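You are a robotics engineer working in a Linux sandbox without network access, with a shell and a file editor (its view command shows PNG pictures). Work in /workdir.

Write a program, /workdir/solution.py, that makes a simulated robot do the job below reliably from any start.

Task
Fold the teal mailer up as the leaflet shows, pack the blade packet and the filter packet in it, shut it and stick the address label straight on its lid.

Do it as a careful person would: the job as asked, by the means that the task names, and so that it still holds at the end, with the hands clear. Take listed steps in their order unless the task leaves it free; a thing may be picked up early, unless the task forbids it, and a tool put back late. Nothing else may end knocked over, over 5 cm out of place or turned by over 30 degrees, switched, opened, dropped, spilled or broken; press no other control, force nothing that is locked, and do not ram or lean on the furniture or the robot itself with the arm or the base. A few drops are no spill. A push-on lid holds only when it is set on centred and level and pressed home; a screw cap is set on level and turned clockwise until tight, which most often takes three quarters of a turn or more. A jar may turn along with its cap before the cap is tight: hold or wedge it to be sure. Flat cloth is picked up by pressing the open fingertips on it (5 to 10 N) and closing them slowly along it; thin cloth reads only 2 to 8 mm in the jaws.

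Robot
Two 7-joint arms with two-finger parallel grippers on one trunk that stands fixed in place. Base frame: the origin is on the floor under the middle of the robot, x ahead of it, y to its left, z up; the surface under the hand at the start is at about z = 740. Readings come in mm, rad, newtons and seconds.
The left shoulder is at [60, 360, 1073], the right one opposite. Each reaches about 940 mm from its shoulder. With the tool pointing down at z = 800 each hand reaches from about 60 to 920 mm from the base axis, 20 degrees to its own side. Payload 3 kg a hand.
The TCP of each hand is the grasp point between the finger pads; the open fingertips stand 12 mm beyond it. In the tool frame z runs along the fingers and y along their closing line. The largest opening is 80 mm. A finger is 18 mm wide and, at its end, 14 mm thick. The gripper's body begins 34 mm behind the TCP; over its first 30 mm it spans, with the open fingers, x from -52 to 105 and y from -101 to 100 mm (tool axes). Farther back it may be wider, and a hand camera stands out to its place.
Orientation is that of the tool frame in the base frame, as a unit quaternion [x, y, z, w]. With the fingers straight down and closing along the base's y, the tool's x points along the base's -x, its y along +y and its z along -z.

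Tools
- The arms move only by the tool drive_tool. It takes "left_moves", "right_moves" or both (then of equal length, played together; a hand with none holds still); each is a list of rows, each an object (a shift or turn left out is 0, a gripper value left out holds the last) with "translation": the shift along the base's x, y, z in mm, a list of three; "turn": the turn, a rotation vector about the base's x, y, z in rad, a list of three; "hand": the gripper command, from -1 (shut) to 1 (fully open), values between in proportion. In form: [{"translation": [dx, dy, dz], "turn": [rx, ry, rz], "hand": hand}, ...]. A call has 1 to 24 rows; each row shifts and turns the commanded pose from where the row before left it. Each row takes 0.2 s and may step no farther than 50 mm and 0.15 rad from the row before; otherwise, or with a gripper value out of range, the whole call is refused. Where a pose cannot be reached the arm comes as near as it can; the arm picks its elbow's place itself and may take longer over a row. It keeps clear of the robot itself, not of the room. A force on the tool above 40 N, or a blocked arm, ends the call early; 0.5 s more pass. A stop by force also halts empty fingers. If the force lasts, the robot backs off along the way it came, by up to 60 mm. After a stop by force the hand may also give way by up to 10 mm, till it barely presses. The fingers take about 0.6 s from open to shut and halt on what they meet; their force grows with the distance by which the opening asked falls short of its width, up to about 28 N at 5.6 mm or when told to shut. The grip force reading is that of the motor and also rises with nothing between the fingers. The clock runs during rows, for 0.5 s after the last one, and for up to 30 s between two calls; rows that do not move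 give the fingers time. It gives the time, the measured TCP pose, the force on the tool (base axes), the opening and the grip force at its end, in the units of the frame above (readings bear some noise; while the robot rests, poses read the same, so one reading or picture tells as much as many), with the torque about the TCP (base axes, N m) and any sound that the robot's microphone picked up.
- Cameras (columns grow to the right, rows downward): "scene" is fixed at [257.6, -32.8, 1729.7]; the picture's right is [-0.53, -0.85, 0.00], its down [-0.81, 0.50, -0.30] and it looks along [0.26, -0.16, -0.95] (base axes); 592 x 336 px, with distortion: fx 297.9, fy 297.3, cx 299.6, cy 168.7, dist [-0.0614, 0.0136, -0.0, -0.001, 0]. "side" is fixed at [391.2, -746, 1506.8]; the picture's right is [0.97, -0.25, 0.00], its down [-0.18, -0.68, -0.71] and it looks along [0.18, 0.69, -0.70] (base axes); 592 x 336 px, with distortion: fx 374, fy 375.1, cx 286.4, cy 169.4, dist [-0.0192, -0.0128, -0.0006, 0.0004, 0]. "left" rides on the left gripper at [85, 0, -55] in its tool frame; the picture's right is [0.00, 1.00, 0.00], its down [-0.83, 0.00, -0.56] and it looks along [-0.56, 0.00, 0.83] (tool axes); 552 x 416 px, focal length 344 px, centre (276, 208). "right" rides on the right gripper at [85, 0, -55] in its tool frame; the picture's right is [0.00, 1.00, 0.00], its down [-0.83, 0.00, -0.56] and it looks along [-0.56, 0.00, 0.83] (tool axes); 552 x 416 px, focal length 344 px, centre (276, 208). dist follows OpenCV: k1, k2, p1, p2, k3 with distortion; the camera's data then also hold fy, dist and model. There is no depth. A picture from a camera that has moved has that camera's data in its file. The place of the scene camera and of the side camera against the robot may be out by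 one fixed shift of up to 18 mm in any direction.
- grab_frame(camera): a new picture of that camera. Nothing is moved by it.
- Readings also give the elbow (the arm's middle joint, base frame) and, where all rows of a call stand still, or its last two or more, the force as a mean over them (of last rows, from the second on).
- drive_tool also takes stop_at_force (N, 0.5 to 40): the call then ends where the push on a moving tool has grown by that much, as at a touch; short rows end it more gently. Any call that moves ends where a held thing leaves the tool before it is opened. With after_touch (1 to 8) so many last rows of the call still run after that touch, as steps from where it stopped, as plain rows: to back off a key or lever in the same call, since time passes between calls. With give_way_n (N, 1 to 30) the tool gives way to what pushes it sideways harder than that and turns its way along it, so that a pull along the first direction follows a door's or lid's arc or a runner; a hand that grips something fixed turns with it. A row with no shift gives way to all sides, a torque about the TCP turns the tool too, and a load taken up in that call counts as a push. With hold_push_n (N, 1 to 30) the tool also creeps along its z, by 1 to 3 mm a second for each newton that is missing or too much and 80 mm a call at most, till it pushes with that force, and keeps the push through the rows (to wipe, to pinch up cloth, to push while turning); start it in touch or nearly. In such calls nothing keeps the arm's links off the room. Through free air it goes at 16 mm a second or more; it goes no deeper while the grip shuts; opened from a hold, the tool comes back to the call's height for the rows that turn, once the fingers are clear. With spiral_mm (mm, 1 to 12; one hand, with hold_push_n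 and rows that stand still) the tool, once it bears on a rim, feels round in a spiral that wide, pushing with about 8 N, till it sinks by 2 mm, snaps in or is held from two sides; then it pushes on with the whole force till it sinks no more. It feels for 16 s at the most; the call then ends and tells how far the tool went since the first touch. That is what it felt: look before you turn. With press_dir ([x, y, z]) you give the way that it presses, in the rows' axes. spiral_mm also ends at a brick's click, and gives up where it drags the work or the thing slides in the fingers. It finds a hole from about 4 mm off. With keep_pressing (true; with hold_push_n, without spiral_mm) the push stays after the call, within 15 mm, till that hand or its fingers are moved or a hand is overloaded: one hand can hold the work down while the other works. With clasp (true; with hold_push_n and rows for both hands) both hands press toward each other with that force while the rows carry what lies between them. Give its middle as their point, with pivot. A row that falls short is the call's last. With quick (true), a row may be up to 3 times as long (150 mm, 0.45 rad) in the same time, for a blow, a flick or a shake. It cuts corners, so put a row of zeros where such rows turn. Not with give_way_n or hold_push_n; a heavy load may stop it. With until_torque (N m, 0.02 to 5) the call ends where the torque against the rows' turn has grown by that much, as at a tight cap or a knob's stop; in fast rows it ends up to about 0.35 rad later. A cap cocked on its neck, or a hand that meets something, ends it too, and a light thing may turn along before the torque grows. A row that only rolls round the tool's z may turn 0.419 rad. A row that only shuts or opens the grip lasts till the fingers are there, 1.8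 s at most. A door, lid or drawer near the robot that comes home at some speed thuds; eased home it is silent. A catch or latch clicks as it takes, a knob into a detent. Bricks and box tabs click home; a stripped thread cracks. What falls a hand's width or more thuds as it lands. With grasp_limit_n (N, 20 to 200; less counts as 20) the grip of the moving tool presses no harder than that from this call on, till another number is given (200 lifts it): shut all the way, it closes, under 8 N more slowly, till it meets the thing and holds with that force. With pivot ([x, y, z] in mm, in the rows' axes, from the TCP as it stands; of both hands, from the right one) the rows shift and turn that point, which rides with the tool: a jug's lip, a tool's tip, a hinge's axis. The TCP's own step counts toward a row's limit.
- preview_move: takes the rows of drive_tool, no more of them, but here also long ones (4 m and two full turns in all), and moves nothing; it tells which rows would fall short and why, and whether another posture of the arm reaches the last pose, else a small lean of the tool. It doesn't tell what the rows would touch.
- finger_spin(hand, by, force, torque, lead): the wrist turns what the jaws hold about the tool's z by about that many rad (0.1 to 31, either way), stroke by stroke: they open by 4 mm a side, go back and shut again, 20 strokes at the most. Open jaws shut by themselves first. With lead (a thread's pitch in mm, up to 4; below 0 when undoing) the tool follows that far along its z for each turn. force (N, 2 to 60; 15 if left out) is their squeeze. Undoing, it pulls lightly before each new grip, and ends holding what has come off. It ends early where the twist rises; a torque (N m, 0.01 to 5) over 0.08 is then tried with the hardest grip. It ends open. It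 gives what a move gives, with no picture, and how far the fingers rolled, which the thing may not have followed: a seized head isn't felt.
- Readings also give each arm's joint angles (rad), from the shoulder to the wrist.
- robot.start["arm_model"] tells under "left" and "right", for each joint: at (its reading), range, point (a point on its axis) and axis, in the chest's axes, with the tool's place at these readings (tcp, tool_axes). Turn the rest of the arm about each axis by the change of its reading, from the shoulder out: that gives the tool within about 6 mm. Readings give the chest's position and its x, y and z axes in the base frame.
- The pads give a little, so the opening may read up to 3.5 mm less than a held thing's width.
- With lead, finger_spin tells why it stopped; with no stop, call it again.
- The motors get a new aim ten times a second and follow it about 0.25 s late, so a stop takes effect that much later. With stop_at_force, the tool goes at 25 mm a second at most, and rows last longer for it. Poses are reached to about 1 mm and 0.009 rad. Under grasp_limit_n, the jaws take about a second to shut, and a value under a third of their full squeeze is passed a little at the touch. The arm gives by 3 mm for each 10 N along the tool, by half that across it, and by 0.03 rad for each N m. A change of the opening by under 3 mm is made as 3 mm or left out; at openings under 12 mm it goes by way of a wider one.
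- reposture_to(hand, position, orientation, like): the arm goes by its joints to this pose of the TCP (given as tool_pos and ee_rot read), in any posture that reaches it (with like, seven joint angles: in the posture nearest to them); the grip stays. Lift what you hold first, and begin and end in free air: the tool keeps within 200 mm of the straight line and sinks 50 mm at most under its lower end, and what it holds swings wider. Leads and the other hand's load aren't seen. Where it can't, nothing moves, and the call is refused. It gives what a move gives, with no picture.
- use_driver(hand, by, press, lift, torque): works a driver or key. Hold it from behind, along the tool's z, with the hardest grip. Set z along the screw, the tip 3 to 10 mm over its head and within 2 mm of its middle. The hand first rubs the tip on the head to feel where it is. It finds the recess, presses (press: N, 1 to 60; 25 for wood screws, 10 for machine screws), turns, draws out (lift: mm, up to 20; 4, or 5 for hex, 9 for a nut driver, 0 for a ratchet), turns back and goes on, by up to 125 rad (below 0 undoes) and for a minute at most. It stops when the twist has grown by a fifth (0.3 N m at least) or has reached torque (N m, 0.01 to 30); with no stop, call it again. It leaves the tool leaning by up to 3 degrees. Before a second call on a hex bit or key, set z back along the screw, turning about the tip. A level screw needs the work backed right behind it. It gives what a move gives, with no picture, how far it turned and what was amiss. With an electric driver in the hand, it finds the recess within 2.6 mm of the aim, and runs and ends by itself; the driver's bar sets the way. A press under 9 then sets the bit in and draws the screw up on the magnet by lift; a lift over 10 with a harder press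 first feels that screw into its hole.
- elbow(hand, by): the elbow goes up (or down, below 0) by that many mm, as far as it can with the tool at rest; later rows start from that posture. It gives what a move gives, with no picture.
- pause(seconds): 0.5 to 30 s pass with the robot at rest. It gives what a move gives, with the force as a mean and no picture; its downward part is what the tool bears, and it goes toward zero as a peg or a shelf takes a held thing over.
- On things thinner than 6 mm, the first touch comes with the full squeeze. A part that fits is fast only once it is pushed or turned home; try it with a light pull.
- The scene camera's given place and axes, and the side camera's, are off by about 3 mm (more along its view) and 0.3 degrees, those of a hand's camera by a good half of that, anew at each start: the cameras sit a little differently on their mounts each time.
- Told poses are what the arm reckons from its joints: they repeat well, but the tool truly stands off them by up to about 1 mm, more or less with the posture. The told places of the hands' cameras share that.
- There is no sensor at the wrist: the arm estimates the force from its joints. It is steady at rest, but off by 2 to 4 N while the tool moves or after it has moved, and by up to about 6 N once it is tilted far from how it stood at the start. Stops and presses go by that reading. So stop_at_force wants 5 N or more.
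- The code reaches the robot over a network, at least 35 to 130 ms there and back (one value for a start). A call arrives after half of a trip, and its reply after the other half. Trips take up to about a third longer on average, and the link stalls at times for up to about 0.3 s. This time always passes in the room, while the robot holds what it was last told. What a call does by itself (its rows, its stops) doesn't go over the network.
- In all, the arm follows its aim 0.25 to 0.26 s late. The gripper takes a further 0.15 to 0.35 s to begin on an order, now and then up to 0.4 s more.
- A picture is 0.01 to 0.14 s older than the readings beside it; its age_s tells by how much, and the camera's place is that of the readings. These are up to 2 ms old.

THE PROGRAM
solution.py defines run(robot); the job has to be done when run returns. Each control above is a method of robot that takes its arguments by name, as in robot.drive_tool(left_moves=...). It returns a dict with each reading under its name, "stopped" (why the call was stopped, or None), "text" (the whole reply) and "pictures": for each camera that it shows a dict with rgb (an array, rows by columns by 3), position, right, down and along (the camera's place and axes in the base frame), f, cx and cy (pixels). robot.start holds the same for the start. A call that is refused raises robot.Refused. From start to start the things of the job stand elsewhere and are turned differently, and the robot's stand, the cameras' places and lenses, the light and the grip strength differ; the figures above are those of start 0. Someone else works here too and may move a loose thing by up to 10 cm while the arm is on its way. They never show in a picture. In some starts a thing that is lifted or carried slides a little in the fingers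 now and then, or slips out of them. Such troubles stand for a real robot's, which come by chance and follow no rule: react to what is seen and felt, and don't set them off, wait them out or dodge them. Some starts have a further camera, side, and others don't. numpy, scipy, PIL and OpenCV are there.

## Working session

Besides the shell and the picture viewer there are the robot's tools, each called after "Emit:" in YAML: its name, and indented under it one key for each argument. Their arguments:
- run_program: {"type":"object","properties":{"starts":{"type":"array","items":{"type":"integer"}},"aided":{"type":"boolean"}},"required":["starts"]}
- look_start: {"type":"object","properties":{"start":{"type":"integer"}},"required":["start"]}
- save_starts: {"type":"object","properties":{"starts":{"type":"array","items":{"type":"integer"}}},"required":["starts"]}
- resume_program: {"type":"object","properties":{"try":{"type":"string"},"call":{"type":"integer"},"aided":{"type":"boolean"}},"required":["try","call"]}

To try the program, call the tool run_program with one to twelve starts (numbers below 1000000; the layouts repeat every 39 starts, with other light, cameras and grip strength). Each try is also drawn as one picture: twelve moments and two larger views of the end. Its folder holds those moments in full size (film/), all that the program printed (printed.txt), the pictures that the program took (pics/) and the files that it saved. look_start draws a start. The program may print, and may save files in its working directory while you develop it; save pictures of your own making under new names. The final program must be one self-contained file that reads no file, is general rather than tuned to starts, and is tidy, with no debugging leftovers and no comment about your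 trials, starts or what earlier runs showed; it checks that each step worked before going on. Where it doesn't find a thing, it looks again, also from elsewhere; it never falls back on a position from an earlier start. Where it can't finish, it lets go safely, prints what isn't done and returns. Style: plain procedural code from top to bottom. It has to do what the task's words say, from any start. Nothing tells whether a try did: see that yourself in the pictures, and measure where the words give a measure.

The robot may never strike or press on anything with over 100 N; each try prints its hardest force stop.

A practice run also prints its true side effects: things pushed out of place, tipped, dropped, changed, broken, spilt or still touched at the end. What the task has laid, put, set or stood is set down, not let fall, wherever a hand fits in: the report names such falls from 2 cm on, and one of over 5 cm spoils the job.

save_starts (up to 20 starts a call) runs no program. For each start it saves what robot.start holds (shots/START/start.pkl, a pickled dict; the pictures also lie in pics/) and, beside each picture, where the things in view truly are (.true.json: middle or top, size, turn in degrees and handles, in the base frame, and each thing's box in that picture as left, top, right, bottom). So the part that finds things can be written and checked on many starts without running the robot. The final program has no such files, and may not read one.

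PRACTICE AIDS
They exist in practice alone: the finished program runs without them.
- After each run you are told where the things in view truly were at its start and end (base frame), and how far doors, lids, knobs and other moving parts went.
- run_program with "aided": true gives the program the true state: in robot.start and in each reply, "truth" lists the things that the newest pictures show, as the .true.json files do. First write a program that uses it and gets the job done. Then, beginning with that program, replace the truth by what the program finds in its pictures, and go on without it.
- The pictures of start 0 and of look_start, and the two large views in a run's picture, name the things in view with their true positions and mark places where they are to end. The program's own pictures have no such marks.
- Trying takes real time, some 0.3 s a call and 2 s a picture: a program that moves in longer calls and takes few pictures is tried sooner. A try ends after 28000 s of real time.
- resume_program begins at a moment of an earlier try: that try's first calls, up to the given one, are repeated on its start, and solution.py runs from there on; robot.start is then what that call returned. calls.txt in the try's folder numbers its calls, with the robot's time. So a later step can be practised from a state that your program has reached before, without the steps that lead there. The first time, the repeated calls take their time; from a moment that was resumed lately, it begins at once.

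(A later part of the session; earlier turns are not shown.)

Emit:
run_program:
  starts: [156,161,162,163,164,166]
  aided: true

```text
start 156: the program ran to its end; ended at 1015 s after 500 calls; force stops 0; side effects: none; picture: runs/063_start156/film.png
truly, at the start (base frame, mm): teal mailer middle [653.0, -98.0, 741.0], turned 101.0 degrees; blade packet middle [492.0, 114.0, 748.0], turned 94.0 degrees; teal mailer inside top [649.0, -98.0, 743.0], turned 101.0 degrees; filter packet middle [736.0, 183.0, 748.0], turned -141.0 degrees; address label middle [644.0, -459.0, 815.0], turned -93.0 degrees; yellow charging plug middle [624.0, 281.0, 746.0], turned -90.0 degrees; yellow charging plug middle [624.0, 329.0, 746.0], turned -90.0 degrees; yellow charging plug middle [624.0, 389.0, 746.0], turned -90.0 degrees; red charging lead middle [503.0, 305.0, 743.0]; teal mailer right inner wall middle [618.0, 81.0, 741.0], turned to 0.0 degrees (shut 90.0, open 0.0); yellow charging plug middle [624.0, 437.0, 746.0], turned -90.0 degrees; label feeder middle [689.0, -462.0, 777.0], turned -93.0 degrees; teal mailer right wall top middle [624.0, 49.0, 741.0], turned to 0.0 degrees (shut 90.0, open 0.0); red charging lead middle [503.0, 413.0, 743.0]; teal mailer left lid wing middle [510.0, -226.0, 741.0], turned to 0.0 degrees (shut 90.0, open 0.0); teal mailer left back ear middle [594.0, -220.0, 741.0], turned to 0.0 degrees (shut 90.0, open 0.0)
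truly, at the end (base frame, mm): teal mailer middle [547.0, -39.0, 741.0], turned 86.0 degrees; blade packet middle [516.0, -35.0, 751.0], turned 87.0 degrees; teal mailer inside top [543.0, -39.0, 743.0], turned 86.0 degrees; filter packet middle [559.0, -36.0, 751.0], turned -93.0 degrees; address label middle [546.0, -21.0, 799.0], turned -94.0 degrees; teal mailer left wall top middle [541.0, -124.0, 800.0], turned to 89.5 degrees (shut 90.0, open 0.0); teal mailer right wall top middle [552.0, 46.0, 800.0], turned to 88.3 degrees (shut 90.0, open 0.0); teal mailer left outer wall middle [541.0, -128.0, 771.0], turned to 89.5 degrees (shut 90.0, open 0.0); teal mailer left lid wing middle [541.0, -115.0, 776.0], turned to 92.6 degrees (shut 90.0, open 0.0); teal mailer right outer wall middle [553.0, 49.0, 771.0], turned to 89.5 degrees (shut 90.0, open 0.0); teal mailer left front ear middle [571.0, -126.0, 769.0], turned to 89.5 degrees (shut 90.0, open 0.0); teal mailer left inner wall middle [541.0, -120.0, 771.0], turned to 89.8 degrees (shut 90.0, open 0.0); teal mailer right lid wing middle [551.0, 37.0, 776.0], turned to 91.2 degrees (shut 90.0, open 0.0); teal mailer right inner wall middle [552.0, 42.0, 771.0], turned to 91.0 degrees (shut 90.0, open 0.0); teal mailer right back ear middle [523.0, 48.0, 769.0], turned to 89.5 degrees (shut 90.0, open 0.0); teal mailer left back ear middle [511.0, -122.0, 769.0], turned to 89.5 degrees (shut 90.0, open 0.0)
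truly, parts that move: teal mailer right inner wall turns from 90 (shut) to 0 (open) degrees: 0 at the start, -0.4 to 107.6 on the way, 91 at the end; teal mailer right wall top turns from 90 (shut) to 0 (open) degrees: 0 at the start, -0.5 to 98.8 on the way, 88.3 at the end; teal mailer left lid wing turns from 90 (shut) to 0 (open) degrees: 0 at the start, 0 to 156.4 on the way, 92.6 at the end; teal mailer left back ear turns from 90 (shut) to 0 (open) degrees: 0 at the start, -3.9 to 135.3 on the way, 89.5 at the end; teal mailer left inner wall turns from 90 (shut) to 0 (open) degrees: 0 at the start, 0 to 106.6 on the way, 89.8 at the end; teal mailer left wall top turns from 90 (shut) to 0 (open) degrees: 0 at the start, 0 to 98.9 on the way, 89.5 at the end; teal mailer left outer wall turns from 90 (shut) to 0 (open) degrees: -0 at the start, -0.1 to 90.4 on the way, 89.5 at the end; teal mailer back wall turns from 90 (shut) to 0 (open) degrees: -0 at the start, -0.1 to 136.6 on the way, 91.1 at the end
11 17s edge 364 [652. -96. 101.] e(-1 1 0) mount [ 2.5 -2.1] [-1.6  2.4]
441 928s held [-2.  0. -0.] m0.75
455 958s on lid e(-2 -3 1) m1.00
The mailer is folded, packed, shut and labelled.

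start 161: the program ran to its end; ended at 995 s after 482 calls; force stops 0; side effects: none; picture: runs/063_start161/film.png
truly, at the start (base frame, mm): teal mailer middle [531.0, -42.0, 741.0], turned -83.0 degrees; blade packet middle [735.0, 276.0, 748.0], turned -159.0 degrees; teal mailer inside top [535.0, -42.0, 743.0], turned -83.0 degrees; filter packet middle [627.0, 152.0, 748.0], turned 34.0 degrees; address label middle [639.0, -369.0, 815.0], turned -85.0 degrees; label feeder middle [684.0, -365.0, 777.0], turned -85.0 degrees; teal mailer left inner wall middle [509.0, 138.0, 741.0], turned to 0.0 degrees (shut 90.0, open 0.0); teal mailer left wall top middle [513.0, 106.0, 741.0], turned to 0.0 degrees (shut 90.0, open 0.0); teal mailer right inner wall middle [552.0, -223.0, 741.0], turned to 0.0 degrees (shut 90.0, open 0.0); teal mailer left outer wall middle [517.0, 74.0, 741.0], turned to -0.0 degrees (shut 90.0, open 0.0); teal mailer right wall top middle [548.0, -191.0, 741.0], turned to 0.0 degrees (shut 90.0, open 0.0); teal mailer left back ear middle [599.0, 75.0, 741.0], turned to 0.0 degrees (shut 90.0, open 0.0); red charging lead middle [553.0, 405.0, 743.0]; teal mailer right outer wall middle [545.0, -159.0, 741.0], turned to -0.0 degrees (shut 90.0, open 0.0); teal mailer right back ear middle [625.0, -141.0, 741.0], turned to 0.0 degrees (shut 90.0, open 0.0); yellow charging plug middle [674.0, 381.0, 746.0], turned -90.0 degrees
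truly, at the end (base frame, mm): teal mailer middle [542.0, -40.0, 741.0], turned 87.0 degrees; blade packet middle [515.0, -41.0, 751.0], turned 87.0 degrees; teal mailer inside top [538.0, -40.0, 743.0], turned 87.0 degrees; filter packet middle [556.0, -41.0, 751.0], turned 87.0 degrees; address label middle [542.0, -21.0, 799.0], turned -93.0 degrees; teal mailer left wall top middle [537.0, -125.0, 800.0], turned to 89.1 degrees (shut 90.0, open 0.0); teal mailer right wall top middle [547.0, 45.0, 799.0], turned to 90.6 degrees (shut 90.0, open 0.0); teal mailer left outer wall middle [537.0, -128.0, 771.0], turned to 89.5 degrees (shut 90.0, open 0.0); teal mailer right outer wall middle [547.0, 48.0, 771.0], turned to 89.5 degrees (shut 90.0, open 0.0); teal mailer left lid wing middle [537.0, -116.0, 776.0], turned to 91.5 degrees (shut 90.0, open 0.0); teal mailer right lid wing middle [546.0, 36.0, 776.0], turned to 92.0 degrees (shut 90.0, open 0.0); teal mailer left front ear middle [568.0, -127.0, 769.0], turned to 89.5 degrees (shut 90.0, open 0.0); teal mailer left inner wall middle [538.0, -121.0, 771.0], turned to 90.2 degrees (shut 90.0, open 0.0); label feeder middle [684.0, -365.0, 777.0], turned -85.0 degrees; teal mailer right inner wall middle [547.0, 41.0, 771.0], turned to 88.7 degrees (shut 90.0, open 0.0); teal mailer right back ear middle [517.0, 47.0, 769.0], turned to 89.5 degrees (shut 90.0, open 0.0)
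truly, parts that move: teal mailer left inner wall turns from 90 (shut) to 0 (open) degrees: 0 at the start, 0 to 107.8 on the way, 90.2 at the end; teal mailer left wall top turns from 90 (shut) to 0 (open) degrees: 0 at the start, 0 to 99 on the way, 89.1 at the end; teal mailer right inner wall turns from 90 (shut) to 0 (open) degrees: 0 at the start, -0.5 to 102.1 on the way, 88.7 at the end; teal mailer left outer wall turns from 90 (shut) to 0 (open) degrees: -0 at the start, -0 to 90.4 on the way, 89.5 at the end; teal mailer right wall top turns from 90 (shut) to 0 (open) degrees: 0 at the start, -0.6 to 99 on the way, 90.6 at the end; teal mailer left back ear turns from 90 (shut) to 0 (open) degrees: 0 at the start, -2.8 to 134.8 on the way, 89.5 at the end; teal mailer right outer wall turns from 90 (shut) to 0 (open) degrees: -0 at the start, -1.8 to 90.5 on the way, 89.5 at the end; teal mailer right back ear turns from 90 (shut) to 0 (open) degrees: 0 at the start, -1.2 to 135.3 on the way, 89.5 at the end
11 18s edge 416 [532. -43. -83.] e(1 -0 0) mount [1.1 0.1] [0.4 0.1]
423 905s held [ 2. -1.  1.] m0.70
437 936s on lid e(-1 0 2) m1.00
The mailer is folded, packed, shut and labelled.

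start 162: the program ran to its end; ended at 1066 s after 529 calls; force stops 0; side effects: none; picture: runs/063_start162/film.png
truly, at the start (base frame, mm): teal mailer middle [581.0, -101.0, 741.0], turned 68.0 degrees; blade packet middle [570.0, 259.0, 748.0], turned -81.0 degrees; teal mailer inside top [577.0, -100.0, 743.0], turned 68.0 degrees; filter packet middle [756.0, 263.0, 748.0], turned -16.0 degrees; address label middle [611.0, -366.0, 815.0], turned -86.0 degrees; label feeder middle [656.0, -362.0, 777.0], turned -86.0 degrees; teal mailer left front ear middle [616.0, -232.0, 741.0], turned to -0.0 degrees (shut 90.0, open 0.0); teal mailer left inner wall middle [513.0, -269.0, 741.0], turned to 0.0 degrees (shut 90.0, open 0.0); teal mailer left wall top middle [525.0, -240.0, 741.0], turned to 0.0 degrees (shut 90.0, open 0.0); teal mailer left outer wall middle [537.0, -210.0, 741.0], turned to -0.0 degrees (shut 90.0, open 0.0); teal mailer right lid wing middle [465.0, 52.0, 741.0], turned to 0.0 degrees (shut 90.0, open 0.0); red charging lead middle [553.0, 405.0, 743.0]; teal mailer front wall middle [658.0, -132.0, 741.0], turned to 0.0 degrees (shut 90.0, open 0.0); teal mailer right back ear middle [546.0, 30.0, 741.0], turned to 0.0 degrees (shut 90.0, open 0.0); teal mailer right inner wall middle [650.0, 67.0, 741.0], turned to 0.0 degrees (shut 90.0, open 0.0); teal mailer left back ear middle [465.0, -171.0, 741.0], turned to 0.0 degrees (shut 90.0, open 0.0)
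truly, at the end (base frame, mm): teal mailer middle [535.0, -43.0, 741.0], turned 86.0 degrees; blade packet middle [506.0, -38.0, 751.0], turned -94.0 degrees; teal mailer inside top [531.0, -43.0, 743.0], turned 86.0 degrees; filter packet middle [546.0, -44.0, 751.0], turned 86.0 degrees; address label middle [534.0, -23.0, 799.0], turned -93.0 degrees; teal mailer left wall top middle [529.0, -128.0, 800.0], turned to 89.3 degrees (shut 90.0, open 0.0); teal mailer right wall top middle [541.0, 42.0, 800.0], turned to 88.3 degrees (shut 90.0, open 0.0); label feeder middle [656.0, -362.0, 777.0], turned -86.0 degrees; teal mailer left outer wall middle [529.0, -132.0, 771.0], turned to 89.5 degrees (shut 90.0, open 0.0); teal mailer left lid wing middle [529.0, -119.0, 776.0], turned to 91.9 degrees (shut 90.0, open 0.0); teal mailer right outer wall middle [541.0, 45.0, 771.0], turned to 89.5 degrees (shut 90.0, open 0.0); teal mailer left front ear middle [560.0, -130.0, 769.0], turned to 89.5 degrees (shut 90.0, open 0.0); teal mailer left inner wall middle [530.0, -125.0, 771.0], turned to 90.0 degrees (shut 90.0, open 0.0); teal mailer right lid wing middle [540.0, 33.0, 776.0], turned to 92.1 degrees (shut 90.0, open 0.0); teal mailer right inner wall middle [541.0, 38.0, 771.0], turned to 91.0 degrees (shut 90.0, open 0.0); teal mailer right back ear middle [511.0, 44.0, 769.0], turned to 89.5 degrees (shut 90.0, open 0.0)
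truly, parts that move: teal mailer left front ear turns from 90 (shut) to 0 (open) degrees: -0 at the start, -56.4 to 149.5 on the way, 89.5 at the end; teal mailer left inner wall turns from 90 (shut) to 0 (open) degrees: 0 at the start, 0 to 105.9 on the way, 90 at the end; teal mailer left wall top turns from 90 (shut) to 0 (open) degrees: 0 at the start, 0 to 98.9 on the way, 89.3 at the end; teal mailer left outer wall turns from 90 (shut) to 0 (open) degrees: -0 at the start, -0 to 90.5 on the way, 89.5 at the end; teal mailer right lid wing turns from 90 (shut) to 0 (open) degrees: 0 at the start, 0 to 154.8 on the way, 92.1 at the end; teal mailer front wall turns from 90 (shut) to 0 (open) degrees: 0 at the start, 0 to 154.1 on the way, 89.2 at the end; teal mailer right back ear turns from 90 (shut) to 0 (open) degrees: 0 at the start, -1.2 to 135.2 on the way, 89.5 at the end; teal mailer right inner wall turns from 90 (shut) to 0 (open) degrees: 0 at the start, -0.4 to 109.7 on the way, 91 at the end
11 17s edge 415 [ 582. -100.   68.] e(0 1 0) mount [ 0.8 -0.6] [-0.9  0.6]
399 827s blade [508. -45. -90.] e(3 -7 0) m0.60
470 979s held [1. 0. 0.] m0.76
484 1010s on lid e(-3 -1 2) m1.00
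The mailer is folded, packed, shut and labelled.

start 163: the program ran to its end; ended at 994 s after 517 calls; force stops 0; side effects: spares label is still touched; picture: runs/063_start163/film.png
truly, at the start (base frame, mm): teal mailer middle [492.0, -180.0, 741.0], turned -78.0 degrees; blade packet middle [698.0, 198.0, 748.0], turned 137.0 degrees; teal mailer inside top [496.0, -179.0, 743.0], turned -78.0 degrees; filter packet middle [653.0, 85.0, 748.0], turned -33.0 degrees; address label middle [589.0, -449.0, 815.0], turned -64.0 degrees; teal mailer right front ear middle [435.0, -303.0, 741.0], turned to -0.0 degrees (shut 90.0, open 0.0); teal mailer right outer wall middle [516.0, -295.0, 741.0], turned to -0.0 degrees (shut 90.0, open 0.0); teal mailer right wall top middle [523.0, -326.0, 741.0], turned to 0.0 degrees (shut 90.0, open 0.0); teal mailer right inner wall middle [530.0, -358.0, 741.0], turned to 0.0 degrees (shut 90.0, open 0.0); teal mailer front wall middle [411.0, -197.0, 741.0], turned to 0.0 degrees (shut 90.0, open 0.0); yellow charging plug middle [624.0, 281.0, 746.0], turned -90.0 degrees; teal mailer right back ear middle [595.0, -269.0, 741.0], turned to 0.0 degrees (shut 90.0, open 0.0); label feeder middle [630.0, -429.0, 777.0], turned -64.0 degrees; teal mailer left lid wing middle [634.0, -50.0, 741.0], turned to 0.0 degrees (shut 90.0, open 0.0); yellow charging plug middle [624.0, 329.0, 746.0], turned -90.0 degrees; teal mailer back wall middle [574.0, -163.0, 741.0], turned to -0.0 degrees (shut 90.0, open 0.0)
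truly, at the end (base frame, mm): teal mailer middle [536.0, -39.0, 741.0], turned 87.0 degrees; blade packet middle [506.0, -36.0, 751.0], turned 89.0 degrees; teal mailer inside top [532.0, -39.0, 743.0], turned 87.0 degrees; filter packet middle [549.0, -39.0, 751.0], turned 87.0 degrees; address label middle [596.0, -445.0, 922.0], turned -64.0 degrees; teal mailer right wall top middle [540.0, 46.0, 800.0], turned to 90.4 degrees (shut 90.0, open 0.0); teal mailer lid middle [535.0, -39.0, 797.0], turned to 91.5 degrees (shut 90.0, open 0.0); label feeder middle [630.0, -429.0, 777.0], turned -64.0 degrees; teal mailer right front ear middle [571.0, 44.0, 769.0], turned to 89.5 degrees (shut 90.0, open 0.0); teal mailer front wall middle [590.0, -42.0, 770.0], turned to 89.2 degrees (shut 90.0, open 0.0); teal mailer right lid wing middle [539.0, 38.0, 776.0], turned to 88.9 degrees (shut 90.0, open 0.0); teal mailer tuck flap middle [587.0, -42.0, 769.0], turned to 88.0 degrees (shut 90.0, open 0.0); teal mailer right inner wall middle [540.0, 42.0, 771.0], turned to 88.9 degrees (shut 90.0, open 0.0); teal mailer right outer wall middle [541.0, 49.0, 771.0], turned to 89.5 degrees (shut 90.0, open 0.0); teal mailer right back ear middle [511.0, 48.0, 769.0], turned to 89.5 degrees (shut 90.0, open 0.0); teal mailer left wall top middle [531.0, -124.0, 800.0], turned to 80.1 degrees (shut 90.0, open 0.0)
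truly, parts that move: teal mailer right front ear turns from 90 (shut) to 0 (open) degrees: -0 at the start, -52 to 152.4 on the way, 89.5 at the end; teal mailer right outer wall turns from 90 (shut) to 0 (open) degrees: -0 at the start, -0.8 to 90.5 on the way, 89.5 at the end; teal mailer right wall top turns from 90 (shut) to 0 (open) degrees: 0 at the start, -0.3 to 98.8 on the way, 90.4 at the end; teal mailer right inner wall turns from 90 (shut) to 0 (open) degrees: 0 at the start, -0.2 to 104 on the way, 88.9 at the end; teal mailer front wall turns from 90 (shut) to 0 (open) degrees: 0 at the start, 0 to 152.9 on the way, 89.2 at the end; teal mailer right back ear turns from 90 (shut) to 0 (open) degrees: 0 at the start, -0.6 to 135.3 on the way, 89.5 at the end; teal mailer left lid wing turns from 90 (shut) to 0 (open) degrees: 0 at the start, 0 to 155.1 on the way, 92.2 at the end; teal mailer back wall turns from 90 (shut) to 0 (open) degrees: -0 at the start, -0.2 to 134.6 on the way, 91 at the end
11 18s edge 364 [ 492. -181.  -78.] e(-0 -1 -0) mount [ 0.8 -0.9] [-1.9  1.9]
16 30s blade unseen m0.42
27 50s blade unseen m0.00
29 52s blade [616. 197. -43.] e(0 -0 -0) m0.69
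264 572s fold_ears (550 -40 90)   fe+=85 be+=78 w+:94/84
326 696s fold_ears (552 -42 90)  m0.72 be+=90 fe-=85 be-=78 w+:94/84
340 721s bring (550 15 90)  m0.68  w+:94/84
   ! 358 fold_side/roll_flap:1354 stopped in row 2 (right hand): the held thing left the tool; 
Trouble with locking the right side wall: stopped in row 2 (right hand): the held thing left the tool
Stopped (gave up on laying the label on). Not done: labelling it.

start 164: the program ran to its end; ended at 1063 s after 543 calls; force stops 0; side effects: none; picture: runs/063_start164/film.png
truly, at the start (base frame, mm): teal mailer middle [485.0, -171.0, 741.0], turned -96.0 degrees; blade packet middle [533.0, 150.0, 748.0], turned -168.0 degrees; teal mailer inside top [489.0, -172.0, 743.0], turned -96.0 degrees; filter packet middle [662.0, 106.0, 748.0], turned 40.0 degrees; address label middle [546.0, -448.0, 815.0], turned -92.0 degrees; yellow charging plug middle [624.0, 281.0, 746.0], turned -90.0 degrees; teal mailer left inner wall middle [503.0, 10.0, 741.0], turned to 0.0 degrees (shut 90.0, open 0.0); teal mailer right outer wall middle [474.0, -288.0, 741.0], turned to -0.0 degrees (shut 90.0, open 0.0); teal mailer right wall top middle [470.0, -320.0, 741.0], turned to 0.0 degrees (shut 90.0, open 0.0); teal mailer right front ear middle [393.0, -271.0, 741.0], turned to -0.0 degrees (shut 90.0, open 0.0); teal mailer right inner wall middle [467.0, -352.0, 741.0], turned to 0.0 degrees (shut 90.0, open 0.0); teal mailer left wall top middle [500.0, -22.0, 741.0], turned to 0.0 degrees (shut 90.0, open 0.0); teal mailer left back ear middle [577.0, -71.0, 741.0], turned to 0.0 degrees (shut 90.0, open 0.0); teal mailer left lid wing middle [659.0, -90.0, 741.0], turned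 to 0.0 degrees (shut 90.0, open 0.0); yellow charging plug middle [624.0, 329.0, 746.0], turned -90.0 degrees; teal mailer right back ear middle [556.0, -287.0, 741.0], turned to 0.0 degrees (shut 90.0, open 0.0)
truly, at the end (base frame, mm): teal mailer middle [530.0, -40.0, 741.0], turned 88.0 degrees; blade packet middle [504.0, -38.0, 751.0], turned 86.0 degrees; teal mailer inside top [526.0, -40.0, 743.0], turned 88.0 degrees; filter packet middle [544.0, -39.0, 751.0], turned 86.0 degrees; address label middle [529.0, -21.0, 799.0], turned -92.0 degrees; teal mailer left wall top middle [526.0, -125.0, 800.0], turned to 89.7 degrees (shut 90.0, open 0.0); teal mailer right wall top middle [533.0, 45.0, 800.0], turned to 81.4 degrees (shut 90.0, open 0.0); teal mailer left outer wall middle [526.0, -129.0, 771.0], turned to 89.5 degrees (shut 90.0, open 0.0); teal mailer right outer wall middle [533.0, 48.0, 771.0], turned to 89.6 degrees (shut 90.0, open 0.0); teal mailer left lid wing middle [526.0, -117.0, 776.0], turned to 90.7 degrees (shut 90.0, open 0.0); teal mailer right lid wing middle [532.0, 36.0, 776.0], turned to 91.8 degrees (shut 90.0, open 0.0); teal mailer right inner wall middle [533.0, 41.0, 772.0], turned to 97.8 degrees (shut 90.0, open 0.0); teal mailer left inner wall middle [526.0, -121.0, 771.0], turned to 89.6 degrees (shut 90.0, open 0.0); teal mailer left front ear middle [557.0, -126.0, 769.0], turned to 89.5 degrees (shut 90.0, open 0.0); teal mailer right back ear middle [503.0, 46.0, 769.0], turned to 89.5 degrees (shut 90.0, open 0.0); teal mailer left back ear middle [497.0, -124.0, 769.0], turned to 89.5 degrees (shut 90.0, open 0.0)
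truly, parts that move: teal mailer left inner wall turns from 90 (shut) to 0 (open) degrees: 0 at the start, 0 to 100.8 on the way, 89.6 at the end; teal mailer right outer wall turns from 90 (shut) to 0 (open) degrees: -0 at the start, -0.5 to 90.4 on the way, 89.6 at the end; teal mailer right wall top turns from 90 (shut) to 0 (open) degrees: 0 at the start, -0.2 to 99.1 on the way, 81.4 at the end; teal mailer right front ear turns from 90 (shut) to 0 (open) degrees: -0 at the start, -48.8 to 150.4 on the way, 89.5 at the end; teal mailer right inner wall turns from 90 (shut) to 0 (open) degrees: 0 at the start, -0.1 to 101.1 on the way, 97.8 at the end; teal mailer left wall top turns from 90 (shut) to 0 (open) degrees: 0 at the start, 0 to 99 on the way, 89.7 at the end; teal mailer left back ear turns from 90 (shut) to 0 (open) degrees: 0 at the start, -1.6 to 135.5 on the way, 89.5 at the end; teal mailer left lid wing turns from 90 (shut) to 0 (open) degrees: 0 at the start, 0 to 153.3 on the way, 90.7 at the end
11 18s edge 364 [ 484. -171.  -95.] e(-1 -0 0) mount [ 2.4 -2.3] [-0.2  0.3]
   ! 288 fold_side/roll_flap:1354 stopped in row 1 (left hand): the held thing left the tool;  
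Trouble with locking the left side wall: stopped in row 1 (left hand): the held thing left the tool
484 975s held [-1. -2. -0.] m0.79
498 1005s on lid e(-1 -1 1) m1.00
The mailer is folded, packed, shut and labelled.

start 166: the program ran to its end; ended at 1083 s after 510 calls; force stops 0; side effects: none; picture: runs/063_start166/film.png
truly, at the start (base frame, mm): teal mailer middle [449.0, -66.0, 741.0], turned -93.0 degrees; blade packet middle [567.0, 185.0, 748.0], turned -153.0 degrees; teal mailer inside top [453.0, -67.0, 743.0], turned -93.0 degrees; filter packet middle [721.0, 119.0, 748.0], turned -110.0 degrees; address label middle [644.0, -365.0, 815.0], turned -69.0 degrees; yellow charging plug middle [624.0, 331.0, 746.0], turned -90.0 degrees; yellow charging plug middle [624.0, 379.0, 746.0], turned -90.0 degrees; label feeder middle [687.0, -349.0, 777.0], turned -69.0 degrees; teal mailer right lid wing middle [609.0, -172.0, 741.0], turned to 0.0 degrees (shut 90.0, open 0.0); teal mailer right back ear middle [525.0, -179.0, 741.0], turned to 0.0 degrees (shut 90.0, open 0.0); red charging lead middle [503.0, 355.0, 743.0]; yellow charging plug middle [624.0, 439.0, 746.0], turned -90.0 degrees; teal mailer right inner wall middle [440.0, -248.0, 741.0], turned to 0.0 degrees (shut 90.0, open 0.0); teal mailer right wall top middle [441.0, -216.0, 741.0], turned to 0.0 degrees (shut 90.0, open 0.0); teal mailer right outer wall middle [443.0, -184.0, 741.0], turned to -0.0 degrees (shut 90.0, open 0.0); teal mailer lid middle [613.0, -74.0, 741.0], turned to -0.0 degrees (shut 90.0, open 0.0)
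truly, at the end (base frame, mm): teal mailer middle [550.0, -26.0, 741.0], turned 86.0 degrees; blade packet middle [522.0, -22.0, 751.0], turned 86.0 degrees; teal mailer inside top [546.0, -26.0, 743.0], turned 86.0 degrees; filter packet middle [566.0, -26.0, 751.0], turned -94.0 degrees; address label middle [547.0, -7.0, 799.0], turned -93.0 degrees; teal mailer left wall top middle [544.0, -111.0, 800.0], turned to 87.8 degrees (shut 90.0, open 0.0); teal mailer right wall top middle [557.0, 59.0, 800.0], turned to 88.5 degrees (shut 90.0, open 0.0); teal mailer left outer wall middle [544.0, -115.0, 771.0], turned to 89.5 degrees (shut 90.0, open 0.0); teal mailer left lid wing middle [544.0, -102.0, 776.0], turned to 91.9 degrees (shut 90.0, open 0.0); label feeder middle [687.0, -349.0, 777.0], turned -69.0 degrees; teal mailer left inner wall middle [544.0, -108.0, 771.0], turned to 91.5 degrees (shut 90.0, open 0.0); teal mailer left front ear middle [574.0, -114.0, 769.0], turned to 89.5 degrees (shut 90.0, open 0.0); teal mailer right outer wall middle [557.0, 62.0, 771.0], turned to 89.5 degrees (shut 90.0, open 0.0); teal mailer right lid wing middle [555.0, 50.0, 776.0], turned to 90.9 degrees (shut 90.0, open 0.0); teal mailer right back ear middle [527.0, 61.0, 769.0], turned to 89.5 degrees (shut 90.0, open 0.0); teal mailer right inner wall middle [556.0, 55.0, 771.0], turned to 90.8 degrees (shut 90.0, open 0.0)
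truly, parts that move: teal mailer right lid wing turns from 90 (shut) to 0 (open) degrees: 0 at the start, 0 to 152.8 on the way, 90.9 at the end; teal mailer right back ear turns from 90 (shut) to 0 (open) degrees: 0 at the start, -1.3 to 134.5 on the way, 89.5 at the end; teal mailer right inner wall turns from 90 (shut) to 0 (open) degrees: 0 at the start, -0.2 to 110.2 on the way, 90.8 at the end; teal mailer right wall top turns from 90 (shut) to 0 (open) degrees: 0 at the start, -0.2 to 98.5 on the way, 88.5 at the end; teal mailer right outer wall turns from 90 (shut) to 0 (open) degrees: -0 at the start, -1.5 to 90.5 on the way, 89.5 at the end; teal mailer lid turns from 90 (shut) to 0 (open) degrees: -0 at the start, -132.3 to 91.5 on the way, 91.3 at the end; teal mailer back wall turns from 90 (shut) to 0 (open) degrees: -0 at the start, -0.1 to 135.5 on the way, 91.2 at the end; teal mailer left inner wall turns from 90 (shut) to 0 (open) degrees: 0 at the start, 0 to 108.8 on the way, 91.5 at the end
11 18s edge 364 [447. -65. -93.] e(-1 1 -0) mount [-0.8 -0.2] [-0.8  1.2]
377 832s filter [672. 194.   0.] e(-4 11 -1) m0.94
380 836s filter [688. 149.   1.] e(-0 0 -0) m1.00
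435 950s shut_lid (546 -24 86) e(-3 1 -0)  li=84 tu=88 
451 989s held [-0.  0.  0.] m0.79
465 1020s lay_label (546 -24 86) e(-3 1 0)   
465 1020s on lid e(-2 -1 3) m1.00
The mailer is folded, packed, shut and labelled.
```

```bash
cd /workdir && wc -l src/*.py && cat src/a_base.py
```

```text
  381 src/a_base.py
  298 src/a_fit.py
  314 src/b_vision.py
  685 src/c_steps.py
   68 src/d_run.py
   97 src/z_dev.py
 1843 total
"""Fold the teal mailer, pack the two packets in it, shut it and stick the address label on its lid.

Lengths are in mm and angles in degrees. The steps are written in a work frame that lies on the table under
the thing at hand. For the mailer, u runs along the middle of its base and v towards its lid; s is +1 or -1
for the side at +u or -u. A pose on the table is (x, y, yaw) in the robot's base frame.
"""
from itertools import product

import cv2
import numpy as np
from scipy.spatial.distance import cdist
from scipy.spatial.transform import Rotation as Rot

TABLE = 740.0
RIGHT_SHOULDER = (60, -360)
STAND = 165.0  # x of the front of the robot's own stand, whose top is level with the table
HANDS = ('left', 'right')
OTHER = {'left': 'right', 'right': 'left'}
OUTWARD = {'left': 1, 'right': -1}
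FINGERTIP = np.array([0.0, 0.0, 12.0])
CAMERA_PLACE = np.array([85.0, 0.0, -55.0])
CARD = 3.0
PACKETS = {'blade': (110, 34), 'filter': (62, 42)}

# Arm postures (joint angles, alike for both arms) that leave room for the other arm.
SURVEYING = [-0.3, 0.0, 0.5, 2.0, 1.0, 0.8, 1.2]
LOOKING = [-0.6, 0.0, 0.9, 2.2, 0.1, 0.9, -1.3]
CAGING = [-0.4, 0.7, 0.7, 2.0, -0.6, 0.7, -0.8]
NUDGING = [0.2, 0.9, 0.3, 1.5, -0.9, 1.0, -0.6]
UNDER_EDGE = [1.0, 0.5, -0.2, 2.2, -1.7, 0.4, -0.6]
HOLDING_FAR = [0.2, 1.1, 0.4, 1.2, 0.0, 1.5, 0.5]
TURNING = [0.3, 0.2, 0.3, 2.3, 0.5, 0.5, 1.7]
TURNING_FAR = [1.9, 1.0, -1.4, 2.0, 1.1, 1.2, 1.6]
HOOKING = [-0.4, 0.3, 0.5, 2.3, 0.7, 0.6, 1.1]
PINCHING_TUCK = [-0.6, 0.5, 1.0, 2.4, -0.3, 0.4, -1.0]
LIFTING_TUCK = [-0.8, 0.7, 1.3, 2.4, -1.2, 0.3, 0.0]
HOLDING_BASE = [-0.6, 0.7, 1.1, 2.0, -0.8, 1.0, -2.3]
PINCHING_WALL = [-0.7, 0.6, 1.1, 2.1, -0.2, 0.7, -1.3]
PINCHING_EAR = [-0.7, 0.3, 0.9, 2.4, 0.0, 0.5, -1.2]
ROLLING = [-0.8, 1.0, 1.0, 2.2, -0.6, 0.4, -2.6]
BEHIND_LID = [-0.1, 0.7, 0.8, 2.3, -2.2, 0.8, 0.8]
OVER_FEEDER = [0.0, 0.3, 0.0, 2.0, 0.0, 0.9, 0.3]
PRESSING_LABEL = [0.3, 0.9, 0.3, 1.3, 0.1, 1.4, -2.6]
PEELING = [0.0, 0.4, 0.1, 2.3, -2.1, 0.6, 0.9]
PEELING_FROM_OUTSIDE = [-0.4, 0.4, 0.2, 2.3, 2.1, 0.6, -1.1]
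LAYING_TURNED = [0.3, 0.4, 0.1, 2.3, -2.1, 0.6, -2.2]

S = {}


class Trouble(Exception):
    """A step did not go as planned."""


# ---------------------------------------------------------------- shapes

def vec(*values):
    return np.array(values, float)


def unit(v):
    return np.asarray(v, float) / np.linalg.norm(v)


def about(axis, degrees):
    return Rot.from_rotvec(np.radians(degrees) * np.asarray(axis, float))


def about_u(degrees):
    return about((1, 0, 0), degrees)


def about_z(degrees):
    return about((0, 0, 1), degrees)


def wrap(degrees, period=360):
    return (degrees + period / 2) % period - period / 2


def rectangle(u0, u1, v0, v1):
    return [(u0, v0), (u1, v0), (u1, v1), (u0, v1)]


def placed(pose, points):
    return about_z(pose[2]).apply(np.c_[points, np.zeros(len(points))])[:, :2] + pose[:2]


def mailer_panels():
    """Each panel of the flat blank: its parent, a point of its crease, the crease's axis and its outline."""
    tuck = [(72, 216.6), (72, 247), (69.5, 257), (62.5, 264.8), (52, 267.7)]
    notch = [(10.5, -110.3), (7.4, -102.9), (0, -99.8), (-7.4, -102.9), (-10.5, -110.3)]
    panels = {
        'base': (None, None, None, rectangle(-88.2, 88.2, -54, 54)),
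        'front': ('base', (0, -54), (-1, 0), [(-85.5, -110.3), (-85.5, -54), (85.5, -54), (85.5, -110.3)] + notch),
        'back': ('base', (0, 54), (1, 0), rectangle(-85.5, 85.5, 54, 112)),
        'lid': ('back', (0, 112), (1, 0), rectangle(-77.3, 77.3, 112, 216.6)),
        'tuck': ('lid', (0, 216.6), (1, 0), tuck + [(-u, v) for u, v in tuck[::-1]])}
    ear = [(85, 56.5), (132, 57), (135, 60), (135, 93), (110, 107), (85, 108.7)]
    wing = [(77, 115), (87, 116.7), (100.3, 125.3), (113.7, 139), (126, 158.7), (126, 192), (77, 208.7)]
    for s in (1, -1):
        for name, parent, crease, outline in (
                ('front ear', 'front', 85, [(u, -v) for u, v in ear]),
                ('back ear', 'back', 85, ear),
                ('outer', 'base', 88.2, rectangle(88.2, 147, -54.5, 54.5)),
                ('top', ('outer', s), 146.3, rectangle(146.3, 153.1, -51, 51)),
                ('inner', ('top', s), 153.1, [(153.1, -51), (208.8, -47.5), (208.8, 47.5), (153.1, 51)]),
                ('wing', 'lid', 77, wing)):
            panels[name, s] = (parent, (s * crease, 0), (0, -s), [(s * u, v) for u, v in outline])
    return panels


PANELS = mailer_panels()
FOLDS = [name for name in PANELS if name != 'base']


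def panel_frames(folds):
    """The rotation matrix and shift that take each panel's flat (u, v, 0) to its place under these folds."""
    frames = {}
    for name, (parent, crease, axis, _) in PANELS.items():
        if parent is None:
            frames[name] = (np.eye(3), vec(0, 0, CARD / 2))
            continue
        R, t = frames[parent]
        fold = cv2.Rodrigues(np.radians(folds.get(name, 0)) * vec(*axis, 0))[0]
        point = vec(*crease, 0)
        frames[name] = (R @ fold, t + R @ (point - fold @ point))
    return frames


def on_panel(name, folds, spot, off=0):
    R, t = panel_frames(folds)[name]
    return t + R @ vec(*spot, off)


def finger_points(gap=0):
    """Points on the skin of the two fingers, from the middle of their tips, in tool axes."""
    points = []
    for back in np.arange(0, 37, 1.5):
        taper = max(0, back - 18)
        points += [(x * (9 + taper / 9), y * (14 + taper * 2 / 3 + gap / 2), -back)
                   for x in np.linspace(-1, 1, 7) for y in np.linspace(-1, 1, 9) if abs(x) == 1 or abs(y) == 1]
    return np.array(points)


def touching(name, folds, spot, R, gap=0):
    """Where the shut fingertips stand when they just touch a panel's outer face over this spot."""
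    Rp, tp = panel_frames(folds)[name]
    skin = R.apply(finger_points()) @ Rp + vec(*spot, 0)
    outline = np.array(PANELS[name][3], np.float32)
    over = [cv2.pointPolygonTest(outline, (float(u), float(v)), False) >= 0 for u, v, _ in skin]
    return tp + Rp @ vec(*spot, -(CARD / 2 + gap + skin[over, 2].max()))


# ---------------------------------------------------------------- work frame and tool poses

def use_frame(pose):
    S['origin'], S['axes'] = vec(pose[0], pose[1], TABLE), about_z(pose[2])


def to_base(p):
    return S['origin'] + S['axes'].apply(p)


def to_frame(p):
    return S['axes'].inv().apply(p - S['origin'])


def side(hand):
    """The sign of u on this hand's side."""
    return OUTWARD[hand] * (1 if S['axes'].apply([1, 0, 0])[1] > 0 else -1)


def pointing(along, camera):
    """The tool's orientation from the direction of its fingers and the rough direction of its camera."""
    z = unit(along)
    x = unit(camera - z * np.dot(camera, z))
    return Rot.from_matrix(np.c_[x, np.cross(z, x), z])


def tool(camera, lean=0, towards=0, s=1):
    """A tool that points down with its camera at one azimuth and leans towards another; s = -1 mirrors it."""
    if s < 0:
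        camera, towards = 180 - camera, 180 - towards
    upright = pointing((0, 0, -1), about_z(camera).apply([1, 0, 0]))
    return about(about_z(towards).apply([0, 1, 0]), lean) * upright


def at(p, R, gap=None):
    """The waypoint that puts the fingertips at p of the work frame, with that opening."""
    R = S['axes'] * R
    return to_base(p) - R.apply(FINGERTIP), R, gap


def tip(hand):
    p, R = S['aim'][hand]
    return to_frame(p + R.apply(FINGERTIP))


def attitude(hand):
    return S['axes'].inv() * S['aim'][hand][1]


def shifted(hand, step=(0, 0, 0), gap=None):
    return at(tip(hand) + step, attitude(hand), gap)


def swung(hand, pivot, turn):
    return at(vec(*pivot) + turn.apply(tip(hand) - pivot), turn * attitude(hand))


def raised(height):
    return vec(0, 0, height)


# ---------------------------------------------------------------- motion

def from_any(places, attempt):
    """Make an attempt from each of these places in turn, until one succeeds."""
    for place in places[:-1]:
        try:
            return attempt(place)
        except Trouble as trouble:
            print(f'Trying from elsewhere: {trouble}')
    return attempt(places[-1])


def call(control, **arguments):
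    try:
        S['reply'] = getattr(S['robot'], control)(**arguments)
    except S['robot'].Refused as refusal:
        raise Trouble(f'{control} was refused: {refusal}')
    S['clicks'] += S['reply']['text'].partition('heard:')[2].count('click')
    return S['reply']


def reading(hand, name):
    return np.array(S['reply'][f'{hand}_{name}'], float)


def take_aim(hands):
    """Let the next rows start from where the hands are."""
    for hand in hands:
        S['aim'][hand] = (reading(hand, 'tool_pos'), Rot.from_quat(reading(hand, 'ee_rot')))


def rows_for(ways, step, turn):
    """Cut the hands' waypoints into rows, so that the hands pass their waypoints together."""
    rows = {hand: [] for hand in ways}
    poses = {hand: S['aim'][hand] for hand in ways}
    for i in range(max(map(len, ways.values()))):
        legs = {}
        for hand, way in ways.items():
            (p0, R0), (p1, R1, gap) = poses[hand], way[min(i, len(way) - 1)]
            legs[hand], poses[hand] = (p1 - p0, (R1 * R0.inv()).as_rotvec(), gap), (p1, R1)
        n = int(max(max(np.linalg.norm(dp) / step, np.linalg.norm(dr) / turn) for dp, dr, _ in legs.values())) + 1
        for hand, (dp, dr, gap) in legs.items():
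            row = {'translation': (dp / n).tolist(), 'turn': (dr / n).tolist()}
            if gap is not None:
                row['hand'] = float(np.clip(gap / 40 - 1, -1, 1))
            rows[hand] += [row] * n
    return rows, poses


def move(ways, step=40, turn=0.13, rest=0, **options):
    """Move each hand of `ways` through its waypoint or list of waypoints, and rest for some rows."""
    ways = {hand: way if isinstance(way, list) else [way] for hand, way in ways.items()}
    rows, ends = rows_for(ways, step, turn)
    rows = {f'{hand}_moves': own + [{}] * rest for hand, own in rows.items()}
    for first in range(0, max(map(len, rows.values())), 24):
        reply = call('drive_tool', **{key: own[first:first + 24] for key, own in rows.items()}, **options)
        if reply['stopped'] or 'out of reach' in reply['text']:
            take_aim(HANDS)
            raise Trouble(reply['stopped'] or 'a pose was out of reach')
    S['aim'].update(ends)
    for hand in ways:
        if 'hold_push_n' in options:
            S['pressing'].add(hand)
            take_aim([hand])
        elif hand in S['pressing'] and np.linalg.norm(reading(hand, 'ft_force')) < 6:
            S['pressing'].discard(hand)
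            take_aim([hand])


def move_pressing(ways, newtons, **options):
    move(ways, hold_push_n=newtons, press_dir=[0, 0, -1], **options)


def press(hand, newtons, rows=4, keep=False):
    move_pressing({hand: shifted(hand)}, newtons, rest=rows - 1, keep_pressing=keep)


def lower_onto(hand, waypoint):
    """Go towards the waypoint until the hand, or what it holds, bears on something."""
    try:
        move({hand: waypoint}, stop_at_force=9)
    except Trouble as trouble:
        if 'as was asked' not in str(trouble):
            raise


def holds_packet():
    return reading('left', 'finger_gap') > 8 and reading('left', 'finger_force') > 10


def grip(hand, gap, rows=3, **options):
    move({hand: shifted(hand, gap=gap)}, rest=rows, **options)


def dwell(seconds):
    call('pause', seconds=seconds)


def rise(hands, height=200):
    low = {hand: shifted(hand, raised(height - tip(hand)[2])) for hand in hands if tip(hand)[2] < height - 20}
    if low:
        move(low, step=48)


def repose(hand, waypoint, posture):
    """Take a hand to a waypoint in free air, or to a place near it, with its arm in the given posture."""
    def attempt(step):
        return call('reposture_to', hand=hand, position=(waypoint[0] + step).tolist(),
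                    orientation=waypoint[1].as_quat().tolist(), like=posture)

    rise([hand])
    reply = from_any([(0, 0, 0), (20, 0, 0), (-20, 0, 0), (45, 0, 5), (0, 0, 35), (-45, 0, 5)], attempt)
    take_aim([hand])
    if reply['stopped']:
        raise Trouble(reply['stopped'])


def arrive(hand, p, R, gap, posture, out=60):
    """Come to p from high up and a little outside it, with the arm in the given posture."""
    repose(hand, at(vec(p[0] + side(hand) * out, p[1], max(200, p[2])), R), posture)
    move({hand: at(p, R, gap)}, step=48)


def let_go(hand, gap=40):
    grip(hand, gap)
    move({hand: shifted(hand, attitude(hand).apply([0, 0, -80]))})


def pinch(hand, p, R, posture, gap=44, out=60):
    """Come along the fingers and shut them on a panel at p."""
    arrive(hand, p + R.apply([0, 0, -85]), R, gap, posture, out)
    move({hand: at(p, R)}, step=20)
    grip(hand, 0, 4)
    check_card(hand)


def check_card(hand):
    if not 0.8 < reading(hand, 'finger_gap') < 6:
        raise Trouble('the card is not between the fingers')


def hold_down(hand, spot, R, gap, newtons, posture):
    """Press the fingertips on flat card and keep them pressing."""
    p = vec(*spot, CARD - R.apply(finger_points(gap))[:, 2].min())
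    arrive(hand, p + raised(90), R, gap, posture)
    move({hand: at(p + raised(22), R)}, step=25)
    move({hand: at(p + raised(2), R)}, step=4)
    press(hand, newtons, 6, keep=True)


def withdraw():
    """Set down what is held, open the hands a little and take them up, clear of the work."""
    take_aim(HANDS)
    low = sorted((hand for hand in HANDS if tip(hand)[2] < 180), key=lambda hand: -tip(hand)[2])
    try:
        if holds_packet():
            lower_onto('left', shifted('left', raised(6 - tip('left')[2])))
        for hand in low:
            gap = reading(hand, 'finger_gap')
            if gap > 0.8:
                grip(hand, max(30, gap + 8))
        for hand in low:
            move({hand: shifted(hand, attitude(hand).apply([0, 0, -80]))}, step=20)
            rise([hand])
    except Trouble as trouble:
        print('While backing off:', trouble)
```

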